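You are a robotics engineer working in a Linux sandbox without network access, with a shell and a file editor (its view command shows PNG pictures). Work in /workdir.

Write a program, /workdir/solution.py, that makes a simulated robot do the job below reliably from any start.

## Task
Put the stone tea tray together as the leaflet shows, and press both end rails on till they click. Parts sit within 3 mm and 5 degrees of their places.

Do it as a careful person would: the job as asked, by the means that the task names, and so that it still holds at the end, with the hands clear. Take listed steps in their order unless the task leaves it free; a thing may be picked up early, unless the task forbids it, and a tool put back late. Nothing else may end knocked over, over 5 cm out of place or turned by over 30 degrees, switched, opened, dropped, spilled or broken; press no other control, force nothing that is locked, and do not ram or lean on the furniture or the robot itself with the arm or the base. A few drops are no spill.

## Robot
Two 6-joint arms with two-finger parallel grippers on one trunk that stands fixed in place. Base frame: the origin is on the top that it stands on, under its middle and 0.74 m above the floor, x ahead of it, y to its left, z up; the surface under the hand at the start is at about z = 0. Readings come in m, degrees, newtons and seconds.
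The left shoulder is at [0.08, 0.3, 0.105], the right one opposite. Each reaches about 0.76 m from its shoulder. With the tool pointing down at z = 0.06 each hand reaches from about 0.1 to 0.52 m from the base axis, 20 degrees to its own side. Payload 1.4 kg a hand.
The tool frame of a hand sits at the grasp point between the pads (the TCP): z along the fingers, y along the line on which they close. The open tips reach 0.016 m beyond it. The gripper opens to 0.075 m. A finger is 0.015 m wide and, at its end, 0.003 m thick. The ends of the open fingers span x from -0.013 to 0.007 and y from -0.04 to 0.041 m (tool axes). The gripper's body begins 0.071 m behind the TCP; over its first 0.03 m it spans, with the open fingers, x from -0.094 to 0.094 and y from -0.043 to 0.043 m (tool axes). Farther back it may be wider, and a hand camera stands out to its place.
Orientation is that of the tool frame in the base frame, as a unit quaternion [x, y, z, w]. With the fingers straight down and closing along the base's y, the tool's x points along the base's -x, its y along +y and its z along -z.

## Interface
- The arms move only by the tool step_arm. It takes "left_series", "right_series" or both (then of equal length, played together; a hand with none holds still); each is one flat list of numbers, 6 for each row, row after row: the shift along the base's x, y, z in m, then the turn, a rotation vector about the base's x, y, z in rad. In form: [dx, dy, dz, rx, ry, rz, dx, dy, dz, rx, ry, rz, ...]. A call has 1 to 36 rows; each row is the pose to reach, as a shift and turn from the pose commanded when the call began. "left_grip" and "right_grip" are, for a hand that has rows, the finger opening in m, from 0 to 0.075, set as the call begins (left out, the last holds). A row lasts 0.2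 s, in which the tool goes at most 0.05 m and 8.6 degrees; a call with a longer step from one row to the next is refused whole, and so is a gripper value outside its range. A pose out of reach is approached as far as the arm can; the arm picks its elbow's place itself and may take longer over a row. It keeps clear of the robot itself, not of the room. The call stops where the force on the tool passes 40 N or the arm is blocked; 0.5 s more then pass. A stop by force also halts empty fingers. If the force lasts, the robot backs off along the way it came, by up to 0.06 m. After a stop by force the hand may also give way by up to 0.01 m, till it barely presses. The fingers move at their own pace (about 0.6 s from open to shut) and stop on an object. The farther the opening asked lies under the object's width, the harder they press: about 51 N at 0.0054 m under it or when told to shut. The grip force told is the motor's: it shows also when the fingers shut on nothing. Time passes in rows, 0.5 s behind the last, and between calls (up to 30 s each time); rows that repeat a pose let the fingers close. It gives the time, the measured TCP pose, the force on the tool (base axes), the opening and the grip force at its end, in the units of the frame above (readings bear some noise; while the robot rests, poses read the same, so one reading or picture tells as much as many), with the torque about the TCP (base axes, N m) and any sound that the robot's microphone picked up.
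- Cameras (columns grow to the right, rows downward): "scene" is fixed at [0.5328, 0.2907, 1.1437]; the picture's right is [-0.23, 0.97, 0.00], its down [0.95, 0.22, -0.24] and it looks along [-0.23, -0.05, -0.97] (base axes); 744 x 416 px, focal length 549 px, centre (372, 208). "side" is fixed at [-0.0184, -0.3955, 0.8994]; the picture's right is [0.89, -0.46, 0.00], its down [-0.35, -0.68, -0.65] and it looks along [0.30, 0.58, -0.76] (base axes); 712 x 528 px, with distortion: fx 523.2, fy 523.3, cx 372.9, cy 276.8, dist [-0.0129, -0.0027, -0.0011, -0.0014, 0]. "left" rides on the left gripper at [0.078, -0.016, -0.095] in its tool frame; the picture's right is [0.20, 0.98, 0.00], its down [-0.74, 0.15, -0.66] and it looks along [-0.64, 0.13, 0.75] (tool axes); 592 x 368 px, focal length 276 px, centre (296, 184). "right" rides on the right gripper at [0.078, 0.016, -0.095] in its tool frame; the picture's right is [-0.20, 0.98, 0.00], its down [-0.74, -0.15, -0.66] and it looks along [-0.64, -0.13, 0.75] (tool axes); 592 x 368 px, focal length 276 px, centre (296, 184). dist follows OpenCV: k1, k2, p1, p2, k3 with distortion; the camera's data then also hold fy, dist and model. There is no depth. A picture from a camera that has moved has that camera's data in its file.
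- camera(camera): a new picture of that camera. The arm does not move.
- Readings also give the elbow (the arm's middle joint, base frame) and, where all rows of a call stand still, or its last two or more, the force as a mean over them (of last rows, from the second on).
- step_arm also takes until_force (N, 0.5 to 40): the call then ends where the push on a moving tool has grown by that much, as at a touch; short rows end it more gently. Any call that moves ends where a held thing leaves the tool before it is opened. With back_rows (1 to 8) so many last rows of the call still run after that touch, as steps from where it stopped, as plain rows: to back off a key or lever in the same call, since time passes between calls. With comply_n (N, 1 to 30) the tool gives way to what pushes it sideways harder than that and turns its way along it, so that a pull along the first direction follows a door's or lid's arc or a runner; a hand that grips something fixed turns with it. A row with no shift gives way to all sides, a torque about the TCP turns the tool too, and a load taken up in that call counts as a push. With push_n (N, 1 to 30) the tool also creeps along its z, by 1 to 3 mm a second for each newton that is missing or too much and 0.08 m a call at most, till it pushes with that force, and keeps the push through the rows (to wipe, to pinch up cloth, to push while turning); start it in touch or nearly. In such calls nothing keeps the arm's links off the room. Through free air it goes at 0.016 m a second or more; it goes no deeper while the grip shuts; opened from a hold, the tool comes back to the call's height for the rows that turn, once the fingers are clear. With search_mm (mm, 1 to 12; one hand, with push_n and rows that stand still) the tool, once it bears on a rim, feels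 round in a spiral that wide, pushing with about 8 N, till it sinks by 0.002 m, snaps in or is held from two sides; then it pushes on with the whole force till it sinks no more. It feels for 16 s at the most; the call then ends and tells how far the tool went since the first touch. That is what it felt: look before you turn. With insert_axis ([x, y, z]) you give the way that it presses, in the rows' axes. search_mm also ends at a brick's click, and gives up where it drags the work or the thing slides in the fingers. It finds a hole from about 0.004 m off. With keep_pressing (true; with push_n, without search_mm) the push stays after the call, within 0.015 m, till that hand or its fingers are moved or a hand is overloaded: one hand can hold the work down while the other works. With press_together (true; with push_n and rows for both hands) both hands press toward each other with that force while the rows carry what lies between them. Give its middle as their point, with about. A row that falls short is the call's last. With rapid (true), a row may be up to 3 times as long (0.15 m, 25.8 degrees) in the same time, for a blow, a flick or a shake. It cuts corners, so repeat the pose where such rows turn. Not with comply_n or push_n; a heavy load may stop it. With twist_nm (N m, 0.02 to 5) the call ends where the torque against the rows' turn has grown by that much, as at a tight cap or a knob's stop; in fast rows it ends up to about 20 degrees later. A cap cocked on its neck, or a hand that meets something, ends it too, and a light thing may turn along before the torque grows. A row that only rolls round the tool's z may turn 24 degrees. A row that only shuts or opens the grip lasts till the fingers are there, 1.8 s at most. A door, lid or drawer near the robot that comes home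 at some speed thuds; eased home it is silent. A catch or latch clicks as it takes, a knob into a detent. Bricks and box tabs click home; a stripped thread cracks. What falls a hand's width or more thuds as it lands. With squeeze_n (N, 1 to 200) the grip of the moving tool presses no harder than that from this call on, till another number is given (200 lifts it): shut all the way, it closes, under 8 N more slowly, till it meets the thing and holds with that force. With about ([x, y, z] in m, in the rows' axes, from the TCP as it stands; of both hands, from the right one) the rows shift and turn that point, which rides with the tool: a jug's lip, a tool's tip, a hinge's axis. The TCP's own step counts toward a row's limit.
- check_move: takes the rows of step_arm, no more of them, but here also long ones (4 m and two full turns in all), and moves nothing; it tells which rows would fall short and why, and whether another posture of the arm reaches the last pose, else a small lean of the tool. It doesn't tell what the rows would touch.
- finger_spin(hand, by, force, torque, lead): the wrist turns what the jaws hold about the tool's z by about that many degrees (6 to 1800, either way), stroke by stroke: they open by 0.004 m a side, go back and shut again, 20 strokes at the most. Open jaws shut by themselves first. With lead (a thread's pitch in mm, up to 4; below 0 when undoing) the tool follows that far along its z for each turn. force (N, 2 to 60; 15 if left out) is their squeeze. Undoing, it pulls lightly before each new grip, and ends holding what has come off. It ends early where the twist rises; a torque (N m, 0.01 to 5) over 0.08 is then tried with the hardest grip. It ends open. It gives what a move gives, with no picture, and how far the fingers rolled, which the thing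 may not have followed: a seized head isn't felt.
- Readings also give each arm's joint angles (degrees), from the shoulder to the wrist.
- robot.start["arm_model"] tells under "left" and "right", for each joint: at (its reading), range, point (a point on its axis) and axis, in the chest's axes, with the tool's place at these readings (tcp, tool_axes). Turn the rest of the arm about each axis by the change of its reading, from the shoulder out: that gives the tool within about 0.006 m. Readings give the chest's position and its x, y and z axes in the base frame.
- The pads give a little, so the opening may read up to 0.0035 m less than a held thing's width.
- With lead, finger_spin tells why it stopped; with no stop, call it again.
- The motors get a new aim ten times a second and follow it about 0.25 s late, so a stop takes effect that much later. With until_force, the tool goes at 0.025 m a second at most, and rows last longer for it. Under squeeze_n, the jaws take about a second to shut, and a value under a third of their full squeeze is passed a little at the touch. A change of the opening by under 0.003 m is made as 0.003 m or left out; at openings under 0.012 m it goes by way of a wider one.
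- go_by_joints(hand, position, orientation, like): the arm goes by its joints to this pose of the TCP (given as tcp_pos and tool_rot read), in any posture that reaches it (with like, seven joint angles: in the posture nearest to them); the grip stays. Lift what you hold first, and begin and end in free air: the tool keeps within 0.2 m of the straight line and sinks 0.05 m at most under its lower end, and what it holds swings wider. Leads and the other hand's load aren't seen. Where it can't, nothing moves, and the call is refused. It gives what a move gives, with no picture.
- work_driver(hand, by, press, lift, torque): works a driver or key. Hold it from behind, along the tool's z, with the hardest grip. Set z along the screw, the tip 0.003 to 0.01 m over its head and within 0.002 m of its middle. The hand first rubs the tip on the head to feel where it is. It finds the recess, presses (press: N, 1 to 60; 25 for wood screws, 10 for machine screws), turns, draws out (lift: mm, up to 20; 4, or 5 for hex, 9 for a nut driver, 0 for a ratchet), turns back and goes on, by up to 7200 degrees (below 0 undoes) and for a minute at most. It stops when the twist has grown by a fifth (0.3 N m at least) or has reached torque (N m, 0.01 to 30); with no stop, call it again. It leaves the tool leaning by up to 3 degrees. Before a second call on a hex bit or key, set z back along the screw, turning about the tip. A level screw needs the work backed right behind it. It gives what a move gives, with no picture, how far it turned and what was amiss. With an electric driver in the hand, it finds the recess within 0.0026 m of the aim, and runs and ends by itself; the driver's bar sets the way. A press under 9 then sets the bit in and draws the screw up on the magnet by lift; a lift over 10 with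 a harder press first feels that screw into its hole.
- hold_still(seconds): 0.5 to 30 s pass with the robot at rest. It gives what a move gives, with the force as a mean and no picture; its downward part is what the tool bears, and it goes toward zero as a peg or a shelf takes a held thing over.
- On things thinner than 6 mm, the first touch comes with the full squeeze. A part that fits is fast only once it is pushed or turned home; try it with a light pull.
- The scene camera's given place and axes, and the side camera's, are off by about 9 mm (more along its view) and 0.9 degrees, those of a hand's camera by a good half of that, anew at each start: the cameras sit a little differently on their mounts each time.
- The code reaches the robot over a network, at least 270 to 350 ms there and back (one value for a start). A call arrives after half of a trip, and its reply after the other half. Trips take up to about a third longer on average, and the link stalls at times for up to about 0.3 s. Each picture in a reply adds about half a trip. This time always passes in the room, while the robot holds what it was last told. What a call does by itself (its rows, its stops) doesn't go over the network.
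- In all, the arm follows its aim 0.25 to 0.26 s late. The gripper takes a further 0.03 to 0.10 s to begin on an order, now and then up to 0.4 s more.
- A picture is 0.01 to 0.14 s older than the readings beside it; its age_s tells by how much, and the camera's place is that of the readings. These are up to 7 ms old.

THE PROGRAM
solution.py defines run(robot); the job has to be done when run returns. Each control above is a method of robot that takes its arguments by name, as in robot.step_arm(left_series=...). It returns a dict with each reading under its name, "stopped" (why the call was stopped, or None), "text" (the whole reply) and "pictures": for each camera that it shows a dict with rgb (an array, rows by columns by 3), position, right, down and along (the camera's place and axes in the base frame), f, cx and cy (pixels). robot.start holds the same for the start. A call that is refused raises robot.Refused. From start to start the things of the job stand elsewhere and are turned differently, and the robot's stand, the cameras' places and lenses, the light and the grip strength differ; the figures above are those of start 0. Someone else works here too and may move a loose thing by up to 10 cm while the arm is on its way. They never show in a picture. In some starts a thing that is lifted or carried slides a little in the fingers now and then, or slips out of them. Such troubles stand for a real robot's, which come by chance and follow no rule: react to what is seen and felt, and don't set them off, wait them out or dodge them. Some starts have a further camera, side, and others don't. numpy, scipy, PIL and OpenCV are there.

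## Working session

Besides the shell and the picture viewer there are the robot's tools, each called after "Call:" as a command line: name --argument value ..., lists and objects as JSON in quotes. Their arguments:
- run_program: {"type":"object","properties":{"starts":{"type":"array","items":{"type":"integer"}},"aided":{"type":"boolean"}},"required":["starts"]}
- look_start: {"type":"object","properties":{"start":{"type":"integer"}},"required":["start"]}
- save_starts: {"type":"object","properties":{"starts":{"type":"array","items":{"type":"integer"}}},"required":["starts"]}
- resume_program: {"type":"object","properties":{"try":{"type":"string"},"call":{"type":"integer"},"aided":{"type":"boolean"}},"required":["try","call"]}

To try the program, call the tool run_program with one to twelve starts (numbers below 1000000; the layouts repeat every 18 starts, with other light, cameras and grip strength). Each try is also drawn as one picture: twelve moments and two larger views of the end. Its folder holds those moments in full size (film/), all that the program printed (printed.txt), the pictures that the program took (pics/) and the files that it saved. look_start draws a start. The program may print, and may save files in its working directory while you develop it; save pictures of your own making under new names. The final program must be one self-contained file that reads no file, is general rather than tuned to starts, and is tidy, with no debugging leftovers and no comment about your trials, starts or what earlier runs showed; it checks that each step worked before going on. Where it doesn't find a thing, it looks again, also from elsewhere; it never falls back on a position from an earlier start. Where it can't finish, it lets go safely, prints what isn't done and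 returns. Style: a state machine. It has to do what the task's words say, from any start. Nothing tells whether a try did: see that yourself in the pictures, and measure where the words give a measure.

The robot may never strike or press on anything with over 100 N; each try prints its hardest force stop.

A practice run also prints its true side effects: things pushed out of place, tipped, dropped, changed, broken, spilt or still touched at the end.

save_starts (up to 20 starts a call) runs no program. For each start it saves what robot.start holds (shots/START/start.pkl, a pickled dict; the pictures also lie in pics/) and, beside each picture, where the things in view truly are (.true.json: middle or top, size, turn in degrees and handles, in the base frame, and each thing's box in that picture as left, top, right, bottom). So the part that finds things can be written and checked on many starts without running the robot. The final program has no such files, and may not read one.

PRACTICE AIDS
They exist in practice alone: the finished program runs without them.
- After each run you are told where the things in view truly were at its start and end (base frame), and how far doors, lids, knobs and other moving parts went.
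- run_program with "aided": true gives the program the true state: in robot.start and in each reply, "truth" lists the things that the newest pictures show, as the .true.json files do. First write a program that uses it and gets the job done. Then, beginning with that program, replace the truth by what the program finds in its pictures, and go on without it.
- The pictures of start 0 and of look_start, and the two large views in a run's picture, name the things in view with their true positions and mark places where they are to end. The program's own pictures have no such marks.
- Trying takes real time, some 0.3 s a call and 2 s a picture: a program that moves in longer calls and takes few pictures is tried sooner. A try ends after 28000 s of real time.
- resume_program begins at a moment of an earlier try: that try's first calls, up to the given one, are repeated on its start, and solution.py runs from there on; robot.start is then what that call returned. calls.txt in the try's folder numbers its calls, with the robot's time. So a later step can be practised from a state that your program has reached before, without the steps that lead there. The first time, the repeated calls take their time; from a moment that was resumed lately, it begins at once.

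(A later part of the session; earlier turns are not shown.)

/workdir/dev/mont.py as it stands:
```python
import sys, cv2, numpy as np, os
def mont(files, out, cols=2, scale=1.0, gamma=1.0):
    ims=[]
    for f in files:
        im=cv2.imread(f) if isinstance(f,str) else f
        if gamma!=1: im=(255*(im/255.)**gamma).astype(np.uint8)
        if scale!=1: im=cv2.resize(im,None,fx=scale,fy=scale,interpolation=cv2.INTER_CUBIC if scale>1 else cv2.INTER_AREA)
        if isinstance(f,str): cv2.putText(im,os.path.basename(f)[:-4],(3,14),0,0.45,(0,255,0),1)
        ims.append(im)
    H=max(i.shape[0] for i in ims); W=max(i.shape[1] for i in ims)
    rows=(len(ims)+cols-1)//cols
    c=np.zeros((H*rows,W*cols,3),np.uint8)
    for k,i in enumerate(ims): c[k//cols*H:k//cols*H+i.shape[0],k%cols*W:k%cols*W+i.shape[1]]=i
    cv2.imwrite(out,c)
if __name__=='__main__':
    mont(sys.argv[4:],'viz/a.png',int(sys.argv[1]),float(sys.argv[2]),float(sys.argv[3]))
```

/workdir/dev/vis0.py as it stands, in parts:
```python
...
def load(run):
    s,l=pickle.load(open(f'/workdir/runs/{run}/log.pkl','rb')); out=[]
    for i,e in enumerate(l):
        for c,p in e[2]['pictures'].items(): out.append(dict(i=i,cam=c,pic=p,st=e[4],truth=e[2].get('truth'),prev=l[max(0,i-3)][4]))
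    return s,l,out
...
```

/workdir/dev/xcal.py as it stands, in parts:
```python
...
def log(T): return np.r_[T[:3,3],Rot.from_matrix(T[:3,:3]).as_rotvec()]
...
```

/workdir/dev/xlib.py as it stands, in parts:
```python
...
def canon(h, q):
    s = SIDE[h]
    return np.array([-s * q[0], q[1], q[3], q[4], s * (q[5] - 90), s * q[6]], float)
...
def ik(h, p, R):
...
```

View /workdir/viz/scene_0.png

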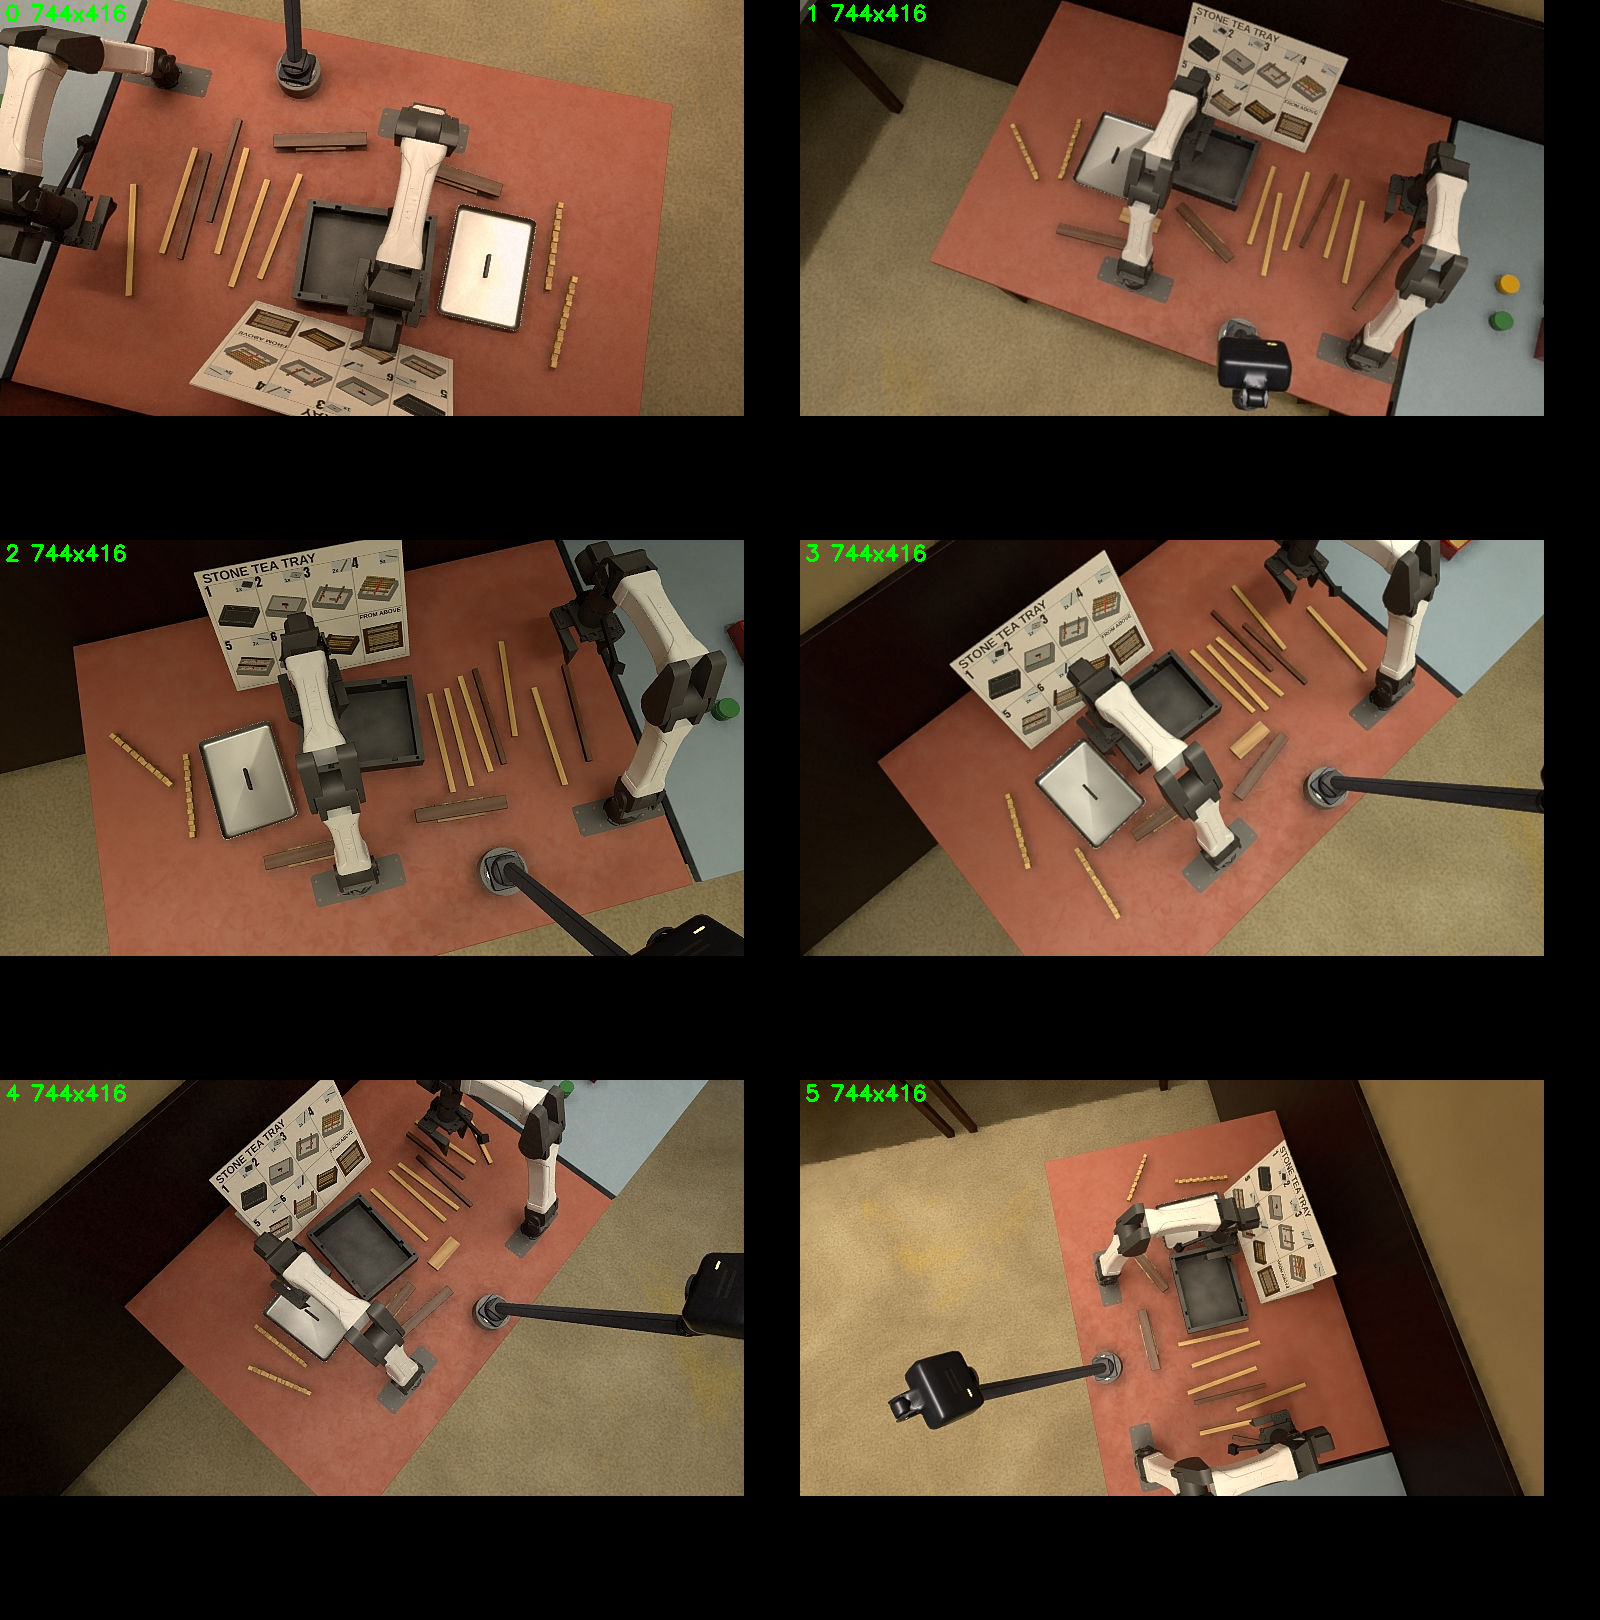

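```bash
cd /workdir; ls runs/007_start14/pics runs/008_start14/pics | grep png | tr '\n' ' '; python3 dev/mont.py 3 1 0.8 $(ls runs/007_start14/pics/*left.png | tail -n 15)
```

```text
000_left.png 000_right.png 000_scene.png 000_side.png 004_left.png 006_left.png 010_left.png 013_left.png 016_left.png 019_left.png 021_left.png 024_left.png 026_left.png 029_left.png 030_left.png 034_left.png 037_right.png 039_right.png 041_right.png 044_left.png 047_right.png 049_right.png 061_left.png 063_left.png 066_left.png 068_left.png 073_left.png 075_right.png 078_right.png 080_right.png 083_left.png 085_right.png 087_right.png 000_left.png 000_right.png 000_scene.png 000_side.png 004_left.png 006_left.png 008_left.png 011_left.png 015_left.png 019_right.png 021_right.png 024_right.png 026_left.png 029_right.png 031_right.png 037_left.png 039_left.png 
```

View /workdir/viz/a.png

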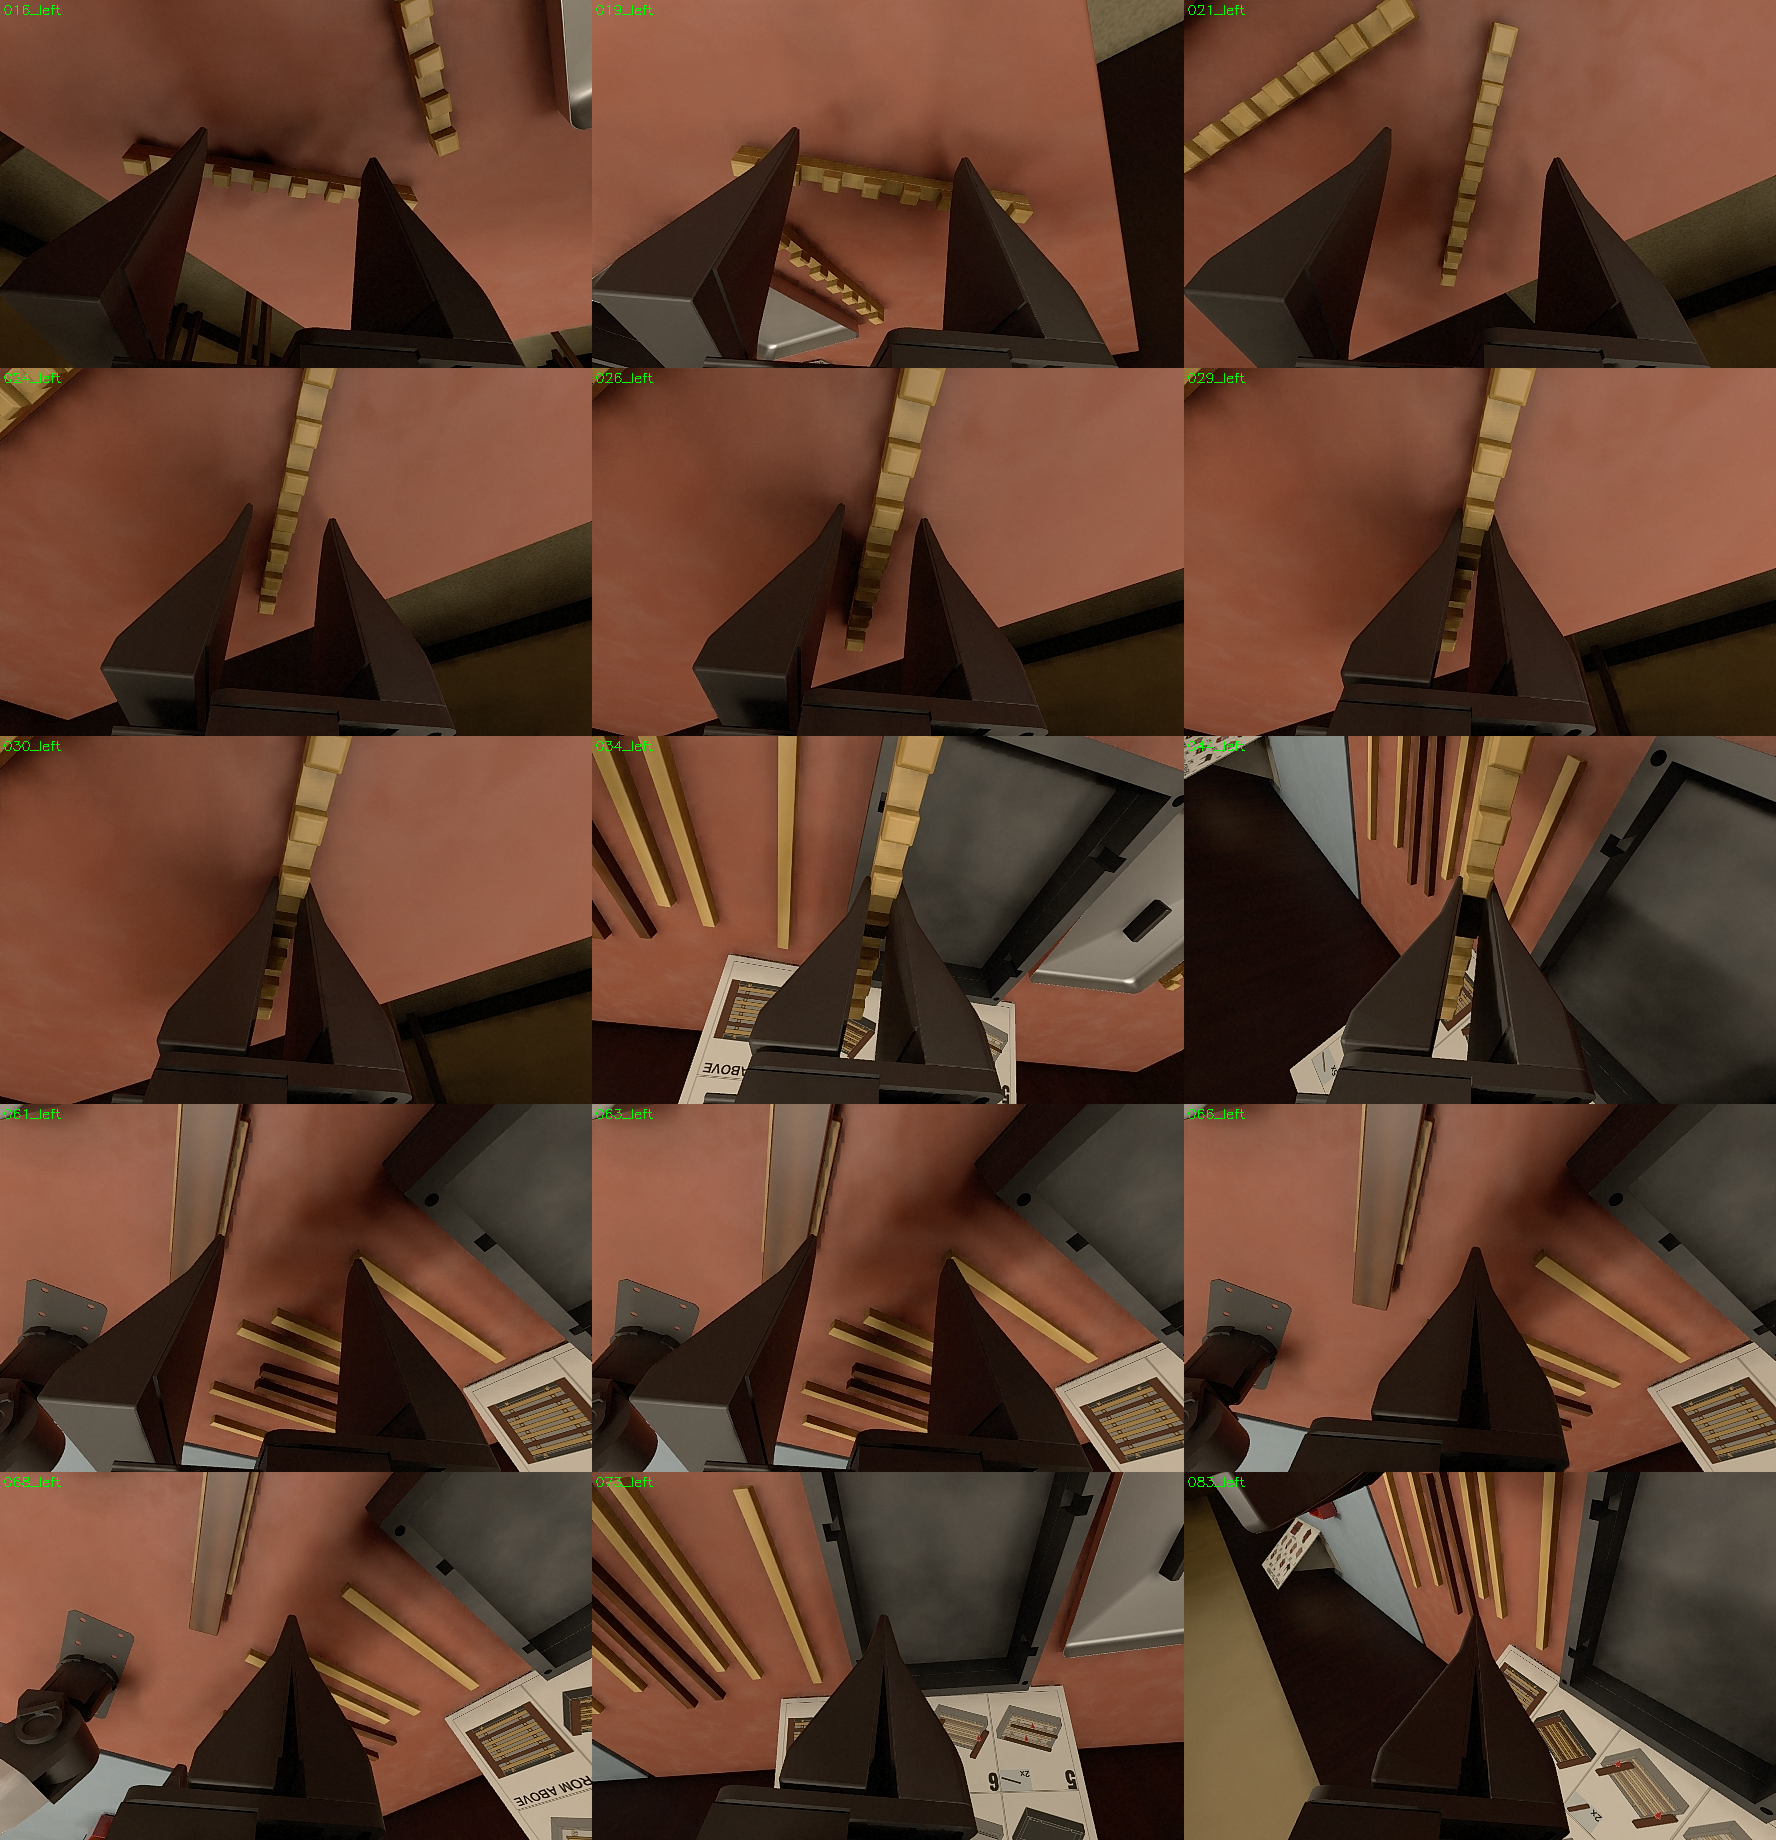

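```bash
cd /workdir; wc -l runs/00[46]*/printed.txt; cut -c1-150 runs/006_start14/printed.txt | head -70; sed -n '/^def run/,$p' runs/006_start14/solution.py 2>/dev/null | head -50; ls runs/006_start14
```

```text
  19 runs/004_start7/printed.txt
  48 runs/006_start14/printed.txt
  67 total
77 left cmd [0.2  0.52 0.  ] err mm [-0.7  0.8 18.3] dq [-0.14 -1.86 -2.3   4.09  0.51 -0.24] F [-0.7, -0.9, -0.4] q [ 55.  14. 119.  47.   0. -15.] s
time: 140.9
left_tcp_pos: [0.1993, 0.5208, 0.0183]
left_tool_rot: [-0.339, 0.941, 0.004, -0.002]
left_force: [-0.7, -0.9, -0.4]
left_ft_torque: [0.03, 0.02, 0.0]
left_finger_gap: 0.0
left_gripper_force: 32.8
left_joint angles: [-54.9, 11.6, 0.0, 116.7, 51.5, 90.5, -15.2]
left_elbow: [0.1019, 0.36, 0.364]
right_tcp_pos: [0.3981, -0.2952, 0.1206]
right_tool_rot: [-0.001, 1.0, 0.004, -0.012]
right_force: [-0.6, 0.0, 0.7]
right_ft_torque: [0.03, 0.0, -0.05]
right_finger_gap: 0.0749
right_gripper_force: 0.1
right_joint angles: [0.5, 26.2, 0.0, 73.5, 81.7, 89.5, 0.4]
right_elbow: [0.1962, -0.299, 0.3422]
left joints allow a turn about the tool's z of: [100.0, -140.0]
chest position: [-0.0001, -0.0003, 0.105]
chest axes: [[1.0, 0.0, 0.0], [0.0, 1.0, 0.0], [0.0, 0.0, 1.0]]
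stopped in row 2 (left hand): the force on the tool changed by as much as was asked; the commanded pose now lies on the row's line, as far along as th
78 left cmd [0.199 0.521 0.018] err mm [ 0.5 -0.4  0. ] dq [ 0.07 -0.06  0.05 -0.04 -0.32  0.07] F [0.4, -0.1, 0.6] q [ 55.  12. 117.  52.   1. -15.] 
79 left cmd [0.199 0.521 0.018] err mm [ 1.1  0.5 -1.5] dq [ 0.08 -0.08  0.37 -0.76 -0.33  0.06] F [-0.2, -0.1, 15.4] q [ 55.  12. 117.  52.   1. -15.
time: 145.0
left_tcp_pos: [0.2004, 0.5213, 0.0168]
left_tool_rot: [-0.34, 0.94, 0.004, 0.003]
left_force: [-0.2, -0.1, 15.4]
left_mean force: [0.71, 0.43, 11.63]
left_ft_torque: [-0.01, -0.04, -0.03]
left_finger_gap: 0.0
left_gripper_force: 31.9
left_joint angles: [-55.0, 11.6, 0.0, 117.1, 50.7, 90.2, -15.2]
left_elbow: [0.1019, 0.36, 0.364]
right_tcp_pos: [0.3982, -0.2954, 0.1207]
right_tool_rot: [-0.001, 1.0, 0.004, -0.012]
right_force: [-0.1, -0.2, 0.2]
right_mean force: [-0.09, 0.12, -0.12]
right_ft_torque: [0.0, 0.01, -0.01]
right_finger_gap: 0.0749
right_gripper_force: 0.0
right_joint angles: [0.5, 26.2, 0.0, 73.5, 81.7, 89.5, 0.4]
right_elbow: [0.1962, -0.299, 0.3422]
left joints allow a turn about the tool's z of: [100.0, -140.0]
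chest position: [-0.0001, -0.0003, 0.105]
chest axes: [[1.0, 0.0, 0.0001], [0.0, 1.0, 0.0003], [-0.0001, -0.0003, 1.0]]
80 left cmd [0.199 0.521 0.018] err mm [ 1.1  0.5 -1.5] dq [ 0.08 -0.08  0.37 -0.76 -0.33  0.06] F [0.8, 0.3, 14.6] q [ 55.  12. 117.  52.   1. -15.] 
81 left cmd [0.2  0.52 0.05] err mm [ -2.   -3.8 -25.2] dq [ 0.04  2.23  3.66 -4.62 -0.23  0.11] F [0.2, 0.0, -1.1] q [ 55.   9. 112.  59.   1. -15.] 
def run(robot):
    x = X(robot); h='left'
    def jrows(A, **kw):
        p0,R0=x.cmd[h]; rows=[]
        for a in A:
            p,R=fk(h,a); rows.append(np.r_[p-p0,Rot.from_matrix(R@R0.T).as_rotvec()])
        x.cmd[h]=(p,R)
        return x.call('step_arm',left_series=[float(v) for v in np.concatenate(rows)],**kw)
    try:
        x.move(h,[0.38,0.17,0.10],tool(-70,0),quiet=True)
        a=ik(h,*x.cmd[h]); sg=np.array([1,1,-1,1,1,1.])
        for d in [0]+list(np.arange(.25,2.1,.25))+list(np.arange(1.75,-2.1,-.25))+list(np.arange(-1.75,.1,.25)):
            jrows([a+d*sg])
        x.call('hold_still',seconds=3)
        rng=np.random.default_rng(0)
        for k in range(8):
            b=a+rng.uniform(-1,1,6)
            jrows([b]); amp=np.linspace(1.3,0,12)
            jrows([b+sg*amp[i//2*1]*(1 if (i//2)%2 else -1) for i in range(24)])
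        x.move(h,[0.38,0.17,0.10],tool(-70,0),quiet=True,grip=0.0)
        x.move(h,[0.25,0.40,0.10],tool(0,0),quiet=True)
        x.move(h,[0.20,0.52,0.05],tool(40,0),quiet=True)
        for z in list(np.arange(0.03,-0.012,-0.002)):
            o=x.move(h,[0.20,0.52,z],quiet=True,joint=False,hold=2)
            if o['stopped']: break
        o=x.move(h,[0.20,0.52,0.05],quiet=True,joint=False)
        o=x.move(h,[0.20,0.52,0.0],joint=False,until_force=3); print(o['text'])
        o=x.move(h,x.cmd[h][0],joint=False,hold=2)
        o=x.move(h,x.cmd[h][0],joint=False,hold=8,push_n=15); print(o['text'])
        o=x.move(h,x.cmd[h][0],joint=False,hold=2)
        o=x.move(h,[0.20,0.52,0.05],joint=False)
    finally:
        x.save()
calls.txt
film
film.png
log.pkl
pics
printed.txt
solution.py
```

```bash
cd /workdir; python3 - <<'E'
import pickle
s,l=pickle.load(open('runs/008_start14/log.pkl','rb'))
print(l[5][2]['text'][:1500]); print(l[5][2].keys())
for e in l[:8]:
    for c,p in e[2]['pictures'].items(): print({k:v for k,v in p.items() if k!='rgb'})
print(l[5][2]['left_tcp_pos'],l[5][2]['left_tool_rot'],l[5][2]['left_joint angles'])
E
cat dev/leaf.py
```

```text
time: 10.2
left_tcp_pos: [0.1232, -0.0511, 0.0384]
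left_tool_rot: [0.595, 0.803, -0.026, 0.026]
left_force: [0.8, 0.0, 1.5]
left_mean force: [0.15, -0.32, 1.15]
left_ft_torque: [-0.02, 0.01, -0.05]
left_finger_gap: 0.0293
left_gripper_force: 49.5
left_joint angles: [79.0, 26.6, 0.0, 90.9, 58.4, 89.8, 5.9]
left_elbow: [0.0859, 0.1642, 0.3409]
right_tcp_pos: [0.3981, -0.2954, 0.1206]
right_tool_rot: [-0.001, 1.0, 0.004, -0.012]
right_force: [-0.2, 0.0, -0.5]
right_mean force: [-0.1, 0.07, -0.04]
right_ft_torque: [0.01, -0.01, 0.02]
right_finger_gap: 0.0749
right_gripper_force: 0.0
right_joint angles: [0.5, 26.2, 0.0, 73.6, 81.6, 89.5, 0.4]
right_elbow: [0.1962, -0.299, 0.3422]
left joints allow a turn about the tool's z of: [90.0, -110.0]
chest position: [-0.0001, -0.0003, 0.105]
chest axes: [[1.0, 0.0, 0.0], [0.0, 1.0, 0.0], [0.0, 0.0, 1.0]]
dict_keys(['stopped', 'text', 'time', 'left_tcp_pos', 'left_tool_rot', 'left_force', 'left_mean force', 'left_ft_torque', 'left_finger_gap', 'left_gripper_force', 'left_joint angles', 'left_elbow', 'right_tcp_pos', 'right_tool_rot', 'right_force', 'right_mean force', 'right_ft_torque', 'right_finger_gap', 'right_gripper_force', 'right_joint angles', 'right_elbow', "left joints allow a turn about the tool's z of", 'chest position', 'chest axes', 'pictures'])
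{'position': array([0.0855, 0.0279, 0.1874]), 'right': array([ 0.8785,  0.4774, -0.0214]), 'down': array([ 0.3545, -0.6212,  0.6988]), 'along': array([ 0.3204, -0.6215, -0.7149]), 'f': 276.0, 'cx': 296.0, 'cy': 184.0, 'age_s': 0.039}
{'position': array([0.0847, 0.0244, 0.1294]), 'right': array([ 0.8774,  0.4791, -0.0256]), 'down': array([ 0.3545, -0.6116,  0.7074]), 'along': array([ 0.3232, -0.6297, -0.7064]), 'f': 276.0, 'cx': 296.0, 'cy': 184.0, 'age_s': 0.045}
{'position': array([0.0842, 0.0251, 0.1274]), 'right': array([ 0.8778,  0.4785, -0.0246]), 'down': array([ 0.354 , -0.613 ,  0.7064]), 'along': array([ 0.3229, -0.6287, -0.7074]), 'f': 276.0, 'cx': 296.0, 'cy': 184.0, 'age_s': 0.032}
[0.1232, -0.0511, 0.0384] [0.595, 0.803, -0.026, 0.026] [79.0, 26.6, 0.0, 90.9, 58.4, 89.8, 5.9]
import pickle, json, numpy as np, cv2, sys
sys.path.insert(0,'dev')
from xlib import *
from mont import mont
ims=[]
for s in range(18):
    d=pickle.load(open(f'shots/{s}/start.pkl','rb'))
    th=[t for c in ('scene','side','left','right') for t in json.load(open(f'shots/{s}/pics/000_{c}.true.json'))['things'] if 'leaflet' in t['name']]
    if not th: continue
    t=th[0]; R=Rz(t['yaw']+90); c=np.array(t['centre'])
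    row=[]
    for cam in ('scene','side'):
        p=d['pictures'][cam]
        u,v=np.meshgrid(np.linspace(-0.07,-0.25,130),np.linspace(0.55,-0.1,130))
        P=np.stack([-0.096+0.193*v,u,0.265*v-0.133],-1)@R.T+c-p['position']
        z=P@p['along']; X_=p['f']*(P@p['right'])/z+p['cx']; Y_=p['f']*(P@p['down'])/z+p['cy']
        row.append(cv2.remap(p['rgb'][...,::-1].copy(),X_.astype('f4'),Y_.astype('f4'),cv2.INTER_CUBIC))
    im=np.hstack(row); cv2.putText(im,str(s),(2,12),0,0.5,(0,255,0),1); ims.append(im)
mont(ims,'viz/a.png',4,1.4,0.7)
```

```bash
cd /workdir; cat > /tmp/a.py <<'E'
import sys; sys.path.insert(0,'dev')
from xlib import *
s,l=pickle.load(open('runs/006_start14/log.pkl','rb'))
a0=ik('left',*l[0][5]['left'])
np.set_printoptions(precision=2,suppress=True)
for e in l[:52]:
    o=e[2]; c=ik('left',*e[5]['left']); q=canon('left',o['left_joint angles']); qq=ik('left',np.array(o['left_tcp_pos']),Rot.from_quat(o['left_tool_rot']).as_matrix())
    print(e[0][:4],(c-a0),(q-a0),(q-c),(qq-q), o['time'])
print(a0)
E
python3 /tmp/a.py; python3 dev/leaf.py
```

```text
step [0. 0. 0. 0. 0. 0.] [ 0.19  0.66 -0.17  0.11 -0.2   0.31] [ 0.19  0.66 -0.17  0.11 -0.2   0.31] [ 0.02 -0.03  0.04  0.01 -0.06 -0.  ] 3.3
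step [-0. -0.  0. -0.  0.  0.] [ 0.19  0.66 -0.17  0.11 -0.2   0.31] [ 0.19  0.66 -0.17  0.11 -0.2   0.31] [-0.   -0.01 -0.02  0.04 -0.06  0.03] 4.4
step [ 0.25  0.25 -0.25  0.25  0.25  0.25] [ 0.19  0.66 -0.07  0.31  0.    0.31] [-0.06  0.41  0.18  0.06 -0.25  0.06] [-0.01 -0.06  0.05 -0.09  0.11  0.03] 5.5
step [ 0.5  0.5 -0.5  0.5  0.5  0.5] [ 0.39  0.66 -0.07  0.21  0.3   0.51] [-0.11  0.16  0.43 -0.29 -0.2   0.01] [-0.04 -0.06  0.03 -0.    0.04  0.08] 6.6
step [ 0.75  0.75 -0.75  0.75  0.75  0.75] [ 0.49  0.66 -0.27  0.71  0.3   0.61] [-0.26 -0.09  0.48 -0.04 -0.45 -0.14] [ 0.05 -0.03  0.02  0.03 -0.03 -0.06] 7.7
step [ 1.  1. -1.  1.  1.  1.] [ 0.79  0.66 -0.47  0.91  0.6   0.71] [-0.21 -0.34  0.53 -0.09 -0.4  -0.29] [-0.05  0.06 -0.11  0.13  0.03  0.  ] 8.8
step [ 1.25  1.25 -1.25  1.25  1.25  1.25] [ 1.09  0.66 -0.67  1.01  0.6   0.91] [-0.16 -0.59  0.58 -0.24 -0.65 -0.34] [ 0.    0.07 -0.08  0.07  0.13  0.11] 9.9
step [ 1.5  1.5 -1.5  1.5  1.5  1.5] [ 1.29  1.16 -1.27  1.61  1.2   1.11] [-0.21 -0.34  0.23  0.11 -0.3  -0.39] [-0.07  0.03 -0.07 -0.02  0.04 -0.05] 11.1
step [ 1.75  1.75 -1.75  1.75  1.75  1.75] [ 1.59  1.16 -1.27  1.41  1.4   1.41] [-0.16 -0.59  0.48 -0.34 -0.35 -0.34] [-0.08  0.09 -0.18  0.1   0.05  0.09] 12.2
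step [ 2.  2. -2.  2.  2.  2.] [ 1.79  1.46 -1.47  1.81  1.8   1.81] [-0.21 -0.54  0.53 -0.19 -0.2  -0.19] [-0.03  0.05 -0.01 -0.01  0.07  0.13] 13.3
step [ 1.75  1.75 -1.75  1.75  1.75  1.75] [ 1.69  1.46 -1.47  1.71  1.7   1.81] [-0.06 -0.29  0.28 -0.04 -0.05  0.06] [-0.02 -0.03  0.04 -0.1   0.03  0.06] 14.4
step [ 1.5  1.5 -1.5  1.5  1.5  1.5] [ 1.49  1.46 -1.57  1.71  1.7   1.71] [-0.01 -0.04 -0.07  0.21  0.2   0.21] [ 0.04  0.02  0.05 -0.06  0.02  0.04] 15.5
step [ 1.25  1.25 -1.25  1.25  1.25  1.25] [ 1.49  1.46 -1.57  1.61  1.5   1.51] [ 0.24  0.21 -0.32  0.36  0.25  0.26] [-0.05  0.    0.03 -0.   -0.01 -0.09] 16.6
step [ 1.  1. -1.  1.  1.  1.] [ 1.19  1.46 -1.27  1.11  1.4   1.21] [ 0.19  0.46 -0.27  0.11  0.4   0.21] [-0.03  0.06 -0.07  0.02  0.05  0.07] 17.7
step [ 0.75  0.75 -0.75  0.75  0.75  0.75] [ 0.79  1.36 -0.97  0.71  1.4   1.01] [ 0.04  0.61 -0.22 -0.04  0.65  0.26] [ 0.02  0.06 -0.    0.03  0.04  0.06] 18.7
step [ 0.5  0.5 -0.5  0.5  0.5  0.5] [ 0.69  1.16 -0.57  0.51  1.    0.61] [ 0.19  0.66 -0.07  0.01  0.5   0.11] [-0.04  0.01 -0.05 -0.03 -0.05  0.03] 19.8
step [ 0.25  0.25 -0.25  0.25  0.25  0.25] [ 0.49  1.16 -0.57  0.41  0.6   0.31] [ 0.24  0.91 -0.32  0.16  0.35  0.06] [-0.05  0.03 -0.02  0.05  0.13  0.03] 20.9
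step [-0. -0.  0. -0.  0.  0.] [ 0.19  0.46  0.03 -0.09  0.3   0.01] [ 0.19  0.46  0.03 -0.09  0.3   0.01] [-0.09  0.03 -0.05  0.03  0.1   0.1 ] 22.1
step [-0.25 -0.25  0.25 -0.25 -0.25 -0.25] [-0.11  0.46  0.13 -0.29  0.3   0.01] [ 0.14  0.71 -0.12 -0.04  0.55  0.26] [ 0.    0.01 -0.12  0.13 -0.03  0.05] 23.1
step [-0.5 -0.5  0.5 -0.5 -0.5 -0.5] [-0.31  0.16  0.23 -0.49 -0.2  -0.49] [ 0.19  0.66 -0.27  0.01  0.3   0.01] [ 0.03  0.08 -0.11  0.04 -0.04  0.05] 24.2
step [-0.75 -0.75  0.75 -0.75 -0.75 -0.75] [-0.51  0.16  0.33 -0.69 -0.2  -0.49] [ 0.24  0.91 -0.42  0.06  0.55  0.26] [-0.02 -0.04  0.04  0.01 -0.06 -0.01] 25.4
step [-1. -1.  1. -1. -1. -1.] [-0.71 -0.04  0.43 -0.69 -0.6  -0.99] [ 0.29  0.96 -0.57  0.31  0.4   0.01] [ 0.04  0.04 -0.03  0.03 -0.02  0.06] 26.4
step [-1.25 -1.25  1.25 -1.25 -1.25 -1.25] [-0.91 -0.34  0.83 -0.89 -1.1  -1.39] [ 0.34  0.91 -0.42  0.36  0.15 -0.14] [-0.06 -0.02 -0.05  0.04 -0.    0.02] 27.5
step [-1.5 -1.5  1.5 -1.5 -1.5 -1.5] [-1.41 -0.74  1.23 -1.29 -1.   -1.29] [ 0.09  0.76 -0.27  0.21  0.5   0.21] [-0.05 -0.01  0.02 -0.13  0.06  0.01] 28.6
step [-1.75 -1.75  1.75 -1.75 -1.75 -1.75] [-1.61 -0.84  1.33 -1.39 -1.5  -1.49] [ 0.14  0.91 -0.42  0.36  0.25  0.26] [ 0.06 -0.01 -0.05  0.01 -0.02 -0.02] 29.7
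step [-2. -2.  2. -2. -2. -2.] [-1.81 -1.44  1.93 -2.09 -1.6  -1.89] [ 0.19  0.56 -0.07 -0.09  0.4   0.11] [ 0.09 -0.04  0.08 -0.04 -0.13 -0.11] 30.8
step [-1.75 -1.75  1.75 -1.75 -1.75 -1.75] [-1.71 -1.44  1.83 -1.59 -1.6  -1.89] [ 0.04  0.31  0.08  0.16  0.15 -0.14] [ 0.01  0.01  0.03 -0.01  0.05  0.03] 32.0
step [-1.5 -1.5  1.5 -1.5 -1.5 -1.5] [-1.61 -1.44  1.83 -1.69 -1.6  -1.59] [-0.11  0.06  0.33 -0.19 -0.1  -0.09] [-0.03 -0.02  0.04  0.    0.03 -0.08] 33.0
step [-1.25 -1.25  1.25 -1.25 -1.25 -1.25] [-1.51 -1.44  1.63 -1.29 -1.4  -1.49] [-0.26 -0.19  0.38 -0.04 -0.15 -0.24] [ 0.06  0.02 -0.02  0.02 -0.02 -0.06] 34.1
step [-1. -1.  1. -1. -1. -1.] [-1.31 -1.44  1.63 -1.19 -1.3  -1.09] [-0.31 -0.44  0.63 -0.19 -0.3  -0.09] [-0.03  0.07 -0.1   0.05  0.01  0.01] 35.2
step [-0.75 -0.75  0.75 -0.75 -0.75 -0.75] [-1.01 -1.34  1.33 -1.09 -1.2  -0.89] [-0.26 -0.59  0.58 -0.34 -0.45 -0.14] [ 0.08 -0.05 -0.02 -0.05 -0.01 -0.1 ] 36.3
step [-0.5 -0.5  0.5 -0.5 -0.5 -0.5] [-0.81 -0.84  0.63 -0.49 -0.8  -0.89] [-0.31 -0.34  0.13  0.01 -0.3  -0.39] [-0.08  0.07 -0.09  0.13  0.02  0.02] 37.3
step [-0.25 -0.25  0.25 -0.25 -0.25 -0.25] [-0.51 -0.64  0.33 -0.09 -0.6  -0.49] [-0.26 -0.39  0.08  0.16 -0.35 -0.24] [ 0.01 -0.02  0.02 -0.08 -0.05 -0.04] 38.5
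step [-0. -0.  0. -0.  0.  0.] [-0.21 -0.64  0.33 -0.19 -0.4  -0.29] [-0.21 -0.64  0.33 -0.19 -0.4  -0.29] [ 0.08  0.01 -0.02  0.   -0.13  0.05] 39.6
hold [-0. -0.  0. -0.  0.  0.] [-0.11 -0.64  0.33 -0.19 -0.4  -0.29] [-0.11 -0.64  0.33 -0.19 -0.4  -0.29] [ 0.01  0.02 -0.01 -0.01 -0.13  0.03] 43.5
step [ 0.27 -0.46 -0.92 -0.97  0.63  0.83] [-0.01 -0.64 -0.57 -0.69  0.5   0.51] [-0.29 -0.18  0.35  0.28 -0.13 -0.31] [ 0.01  0.03 -0.08  0.03  0.05  0.01] 44.6
step [ 0.27 -0.46 -0.92 -0.97  0.63  0.83] [ 0.19 -0.24 -0.77 -1.09  0.7   0.71] [-0.09  0.22  0.15 -0.12  0.07 -0.11] [ 0.01 -0.    0.03  0.02 -0.05  0.02] 50.3
step [ 0.21  0.46  0.09  0.87  0.63 -0.99] [ 0.19 -0.14 -0.27  0.51  0.6  -0.69] [-0.03 -0.6  -0.36 -0.36 -0.03  0.31] [ 0.06  0.1  -0.11  0.16  0.02 -0.02] 51.4
step [ 0.21  0.46  0.09  0.87  0.63 -0.99] [ 0.09  0.56  0.03  0.81  0.8  -0.89] [-0.13  0.1  -0.06 -0.06  0.17  0.11] [ 0.   -0.09  0.07 -0.12  0.08  0.09] 57.0
step [ 0.71 -0.93  0.46 -0.65  0.73  0.08] [ 0.39 -0.24  0.23 -0.39  0.9  -0.29] [-0.33  0.69 -0.23  0.26  0.17 -0.37] [ 0.03  0.05 -0.   -0.   -0.03 -0.03] 58.2
step [ 0.71 -0.93  0.46 -0.65  0.73  0.08] [ 0.69 -0.84  0.23 -0.29  0.8   0.11] [-0.03  0.09 -0.23  0.36  0.07  0.03] [ 0.02 -0.07  0.05 -0.12 -0.02 -0.05] 63.9
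step [-0.4  -0.15 -0.94 -0.75  0.34  0.29] [-0.11 -0.54 -0.47 -0.69  0.7   0.41] [ 0.29 -0.39  0.47  0.06  0.36  0.12] [-0.05  0.05 -0.15  0.09 -0.   -0.06] 65.0
step [-0.4  -0.15 -0.94 -0.75  0.34  0.29] [-0.41 -0.04 -0.97 -0.59  0.4   0.31] [-0.01  0.11 -0.03  0.16  0.06  0.02] [ 0.04  0.11 -0.14  0.08 -0.03  0.01] 70.7
step [ 0.23 -0.23  0.99  0.96  0.37  0.3 ] [-0.21  0.06  0.63  0.71  0.5   0.41] [-0.45  0.29 -0.36 -0.25  0.13  0.11] [ 0.03 -0.16  0.16 -0.07 -0.09 -0.02] 71.7
step [ 0.23 -0.23  0.99  0.96  0.37  0.3 ] [ 0.19 -0.04  0.93  0.91  0.3   0.41] [-0.05  0.19 -0.06 -0.05 -0.07  0.11] [-0.02  0.08 -0.07  0.1   0.08  0.04] 77.4
step [ 0.38 -0.22 -0.73  0.44  0.05 -0.38] [ 0.29 -0.04 -0.37  0.71  0.3  -0.29] [-0.09  0.18  0.36  0.27  0.25  0.09] [ 0.    0.1  -0.04  0.05 -0.01  0.04] 78.5
step [ 0.38 -0.22 -0.73  0.44  0.05 -0.38] [ 0.29 -0.14 -0.67  0.41  0.2  -0.29] [-0.09  0.08  0.06 -0.03  0.15  0.09] [-0.04 -0.03  0.1  -0.04 -0.02 -0.01] 84.2
step [-0.03  0.78  0.87 -0.28  0.14 -0.36] [ 0.09  0.26  0.53 -0.19  0.1  -0.39] [ 0.11 -0.52 -0.34  0.1  -0.04 -0.03] [ 0.03 -0.04 -0.04  0.05 -0.02 -0.1 ] 85.4
step [-0.03  0.78  0.87 -0.28  0.14 -0.36] [-0.11  0.96  0.73 -0.39  0.2  -0.39] [-0.09  0.18 -0.14 -0.1   0.06 -0.03] [ 0.04  0.   -0.01 -0.04 -0.02  0.  ] 91.0
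step [ 0.19 -0.32 -0.22  0.78 -0.55  0.25] [ 0.09  0.86 -0.07  0.81 -0.4  -0.19] [-0.1   1.18  0.15  0.03  0.15 -0.43] [ 0.08 -0.07  0.03  0.01 -0.07 -0.04] 92.2
step [ 0.19 -0.32 -0.22  0.78 -0.55  0.25] [ 0.09 -0.14 -0.07  0.61 -0.4   0.31] [-0.1   0.18  0.15 -0.17  0.15  0.07] [-0.03 -0.04  0.06 -0.02 -0.01 -0.01] 97.8
step [0. 0. 0. 0. 0. 0.] [-0.01 -0.04 -0.07  0.31 -0.1   0.21] [-0.01 -0.04 -0.07  0.31 -0.1   0.21] [-0.01 -0.01 -0.06 -0.01  0.    0.01] 99.4
[-27.09  23.24  82.17  74.59   0.   -42.91]
```

View /workdir/viz/a.png

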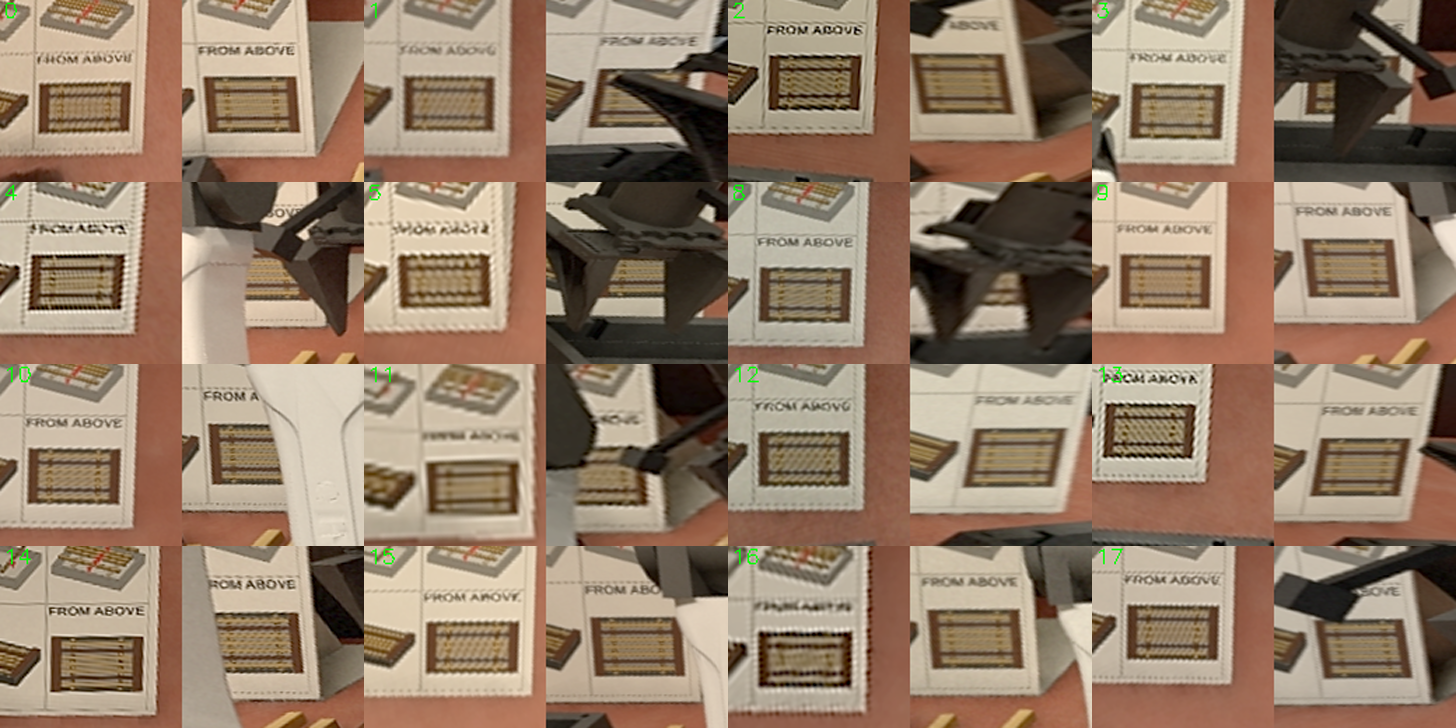

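```bash
cd /workdir; python3 dev/mont.py 3 1 0.6 runs/007_start14/pics/0{37,39,41,47,75,78,80,85}_right.png runs/008_start14/pics/019_right.png; cp viz/a.png viz/b.png; python3 dev/mont.py 3 0.85 0.9 shots/{6,7,8,9,10,11,12,13,14,15,16,17}/pics/000_scene.png
```

```text
(no output)
```

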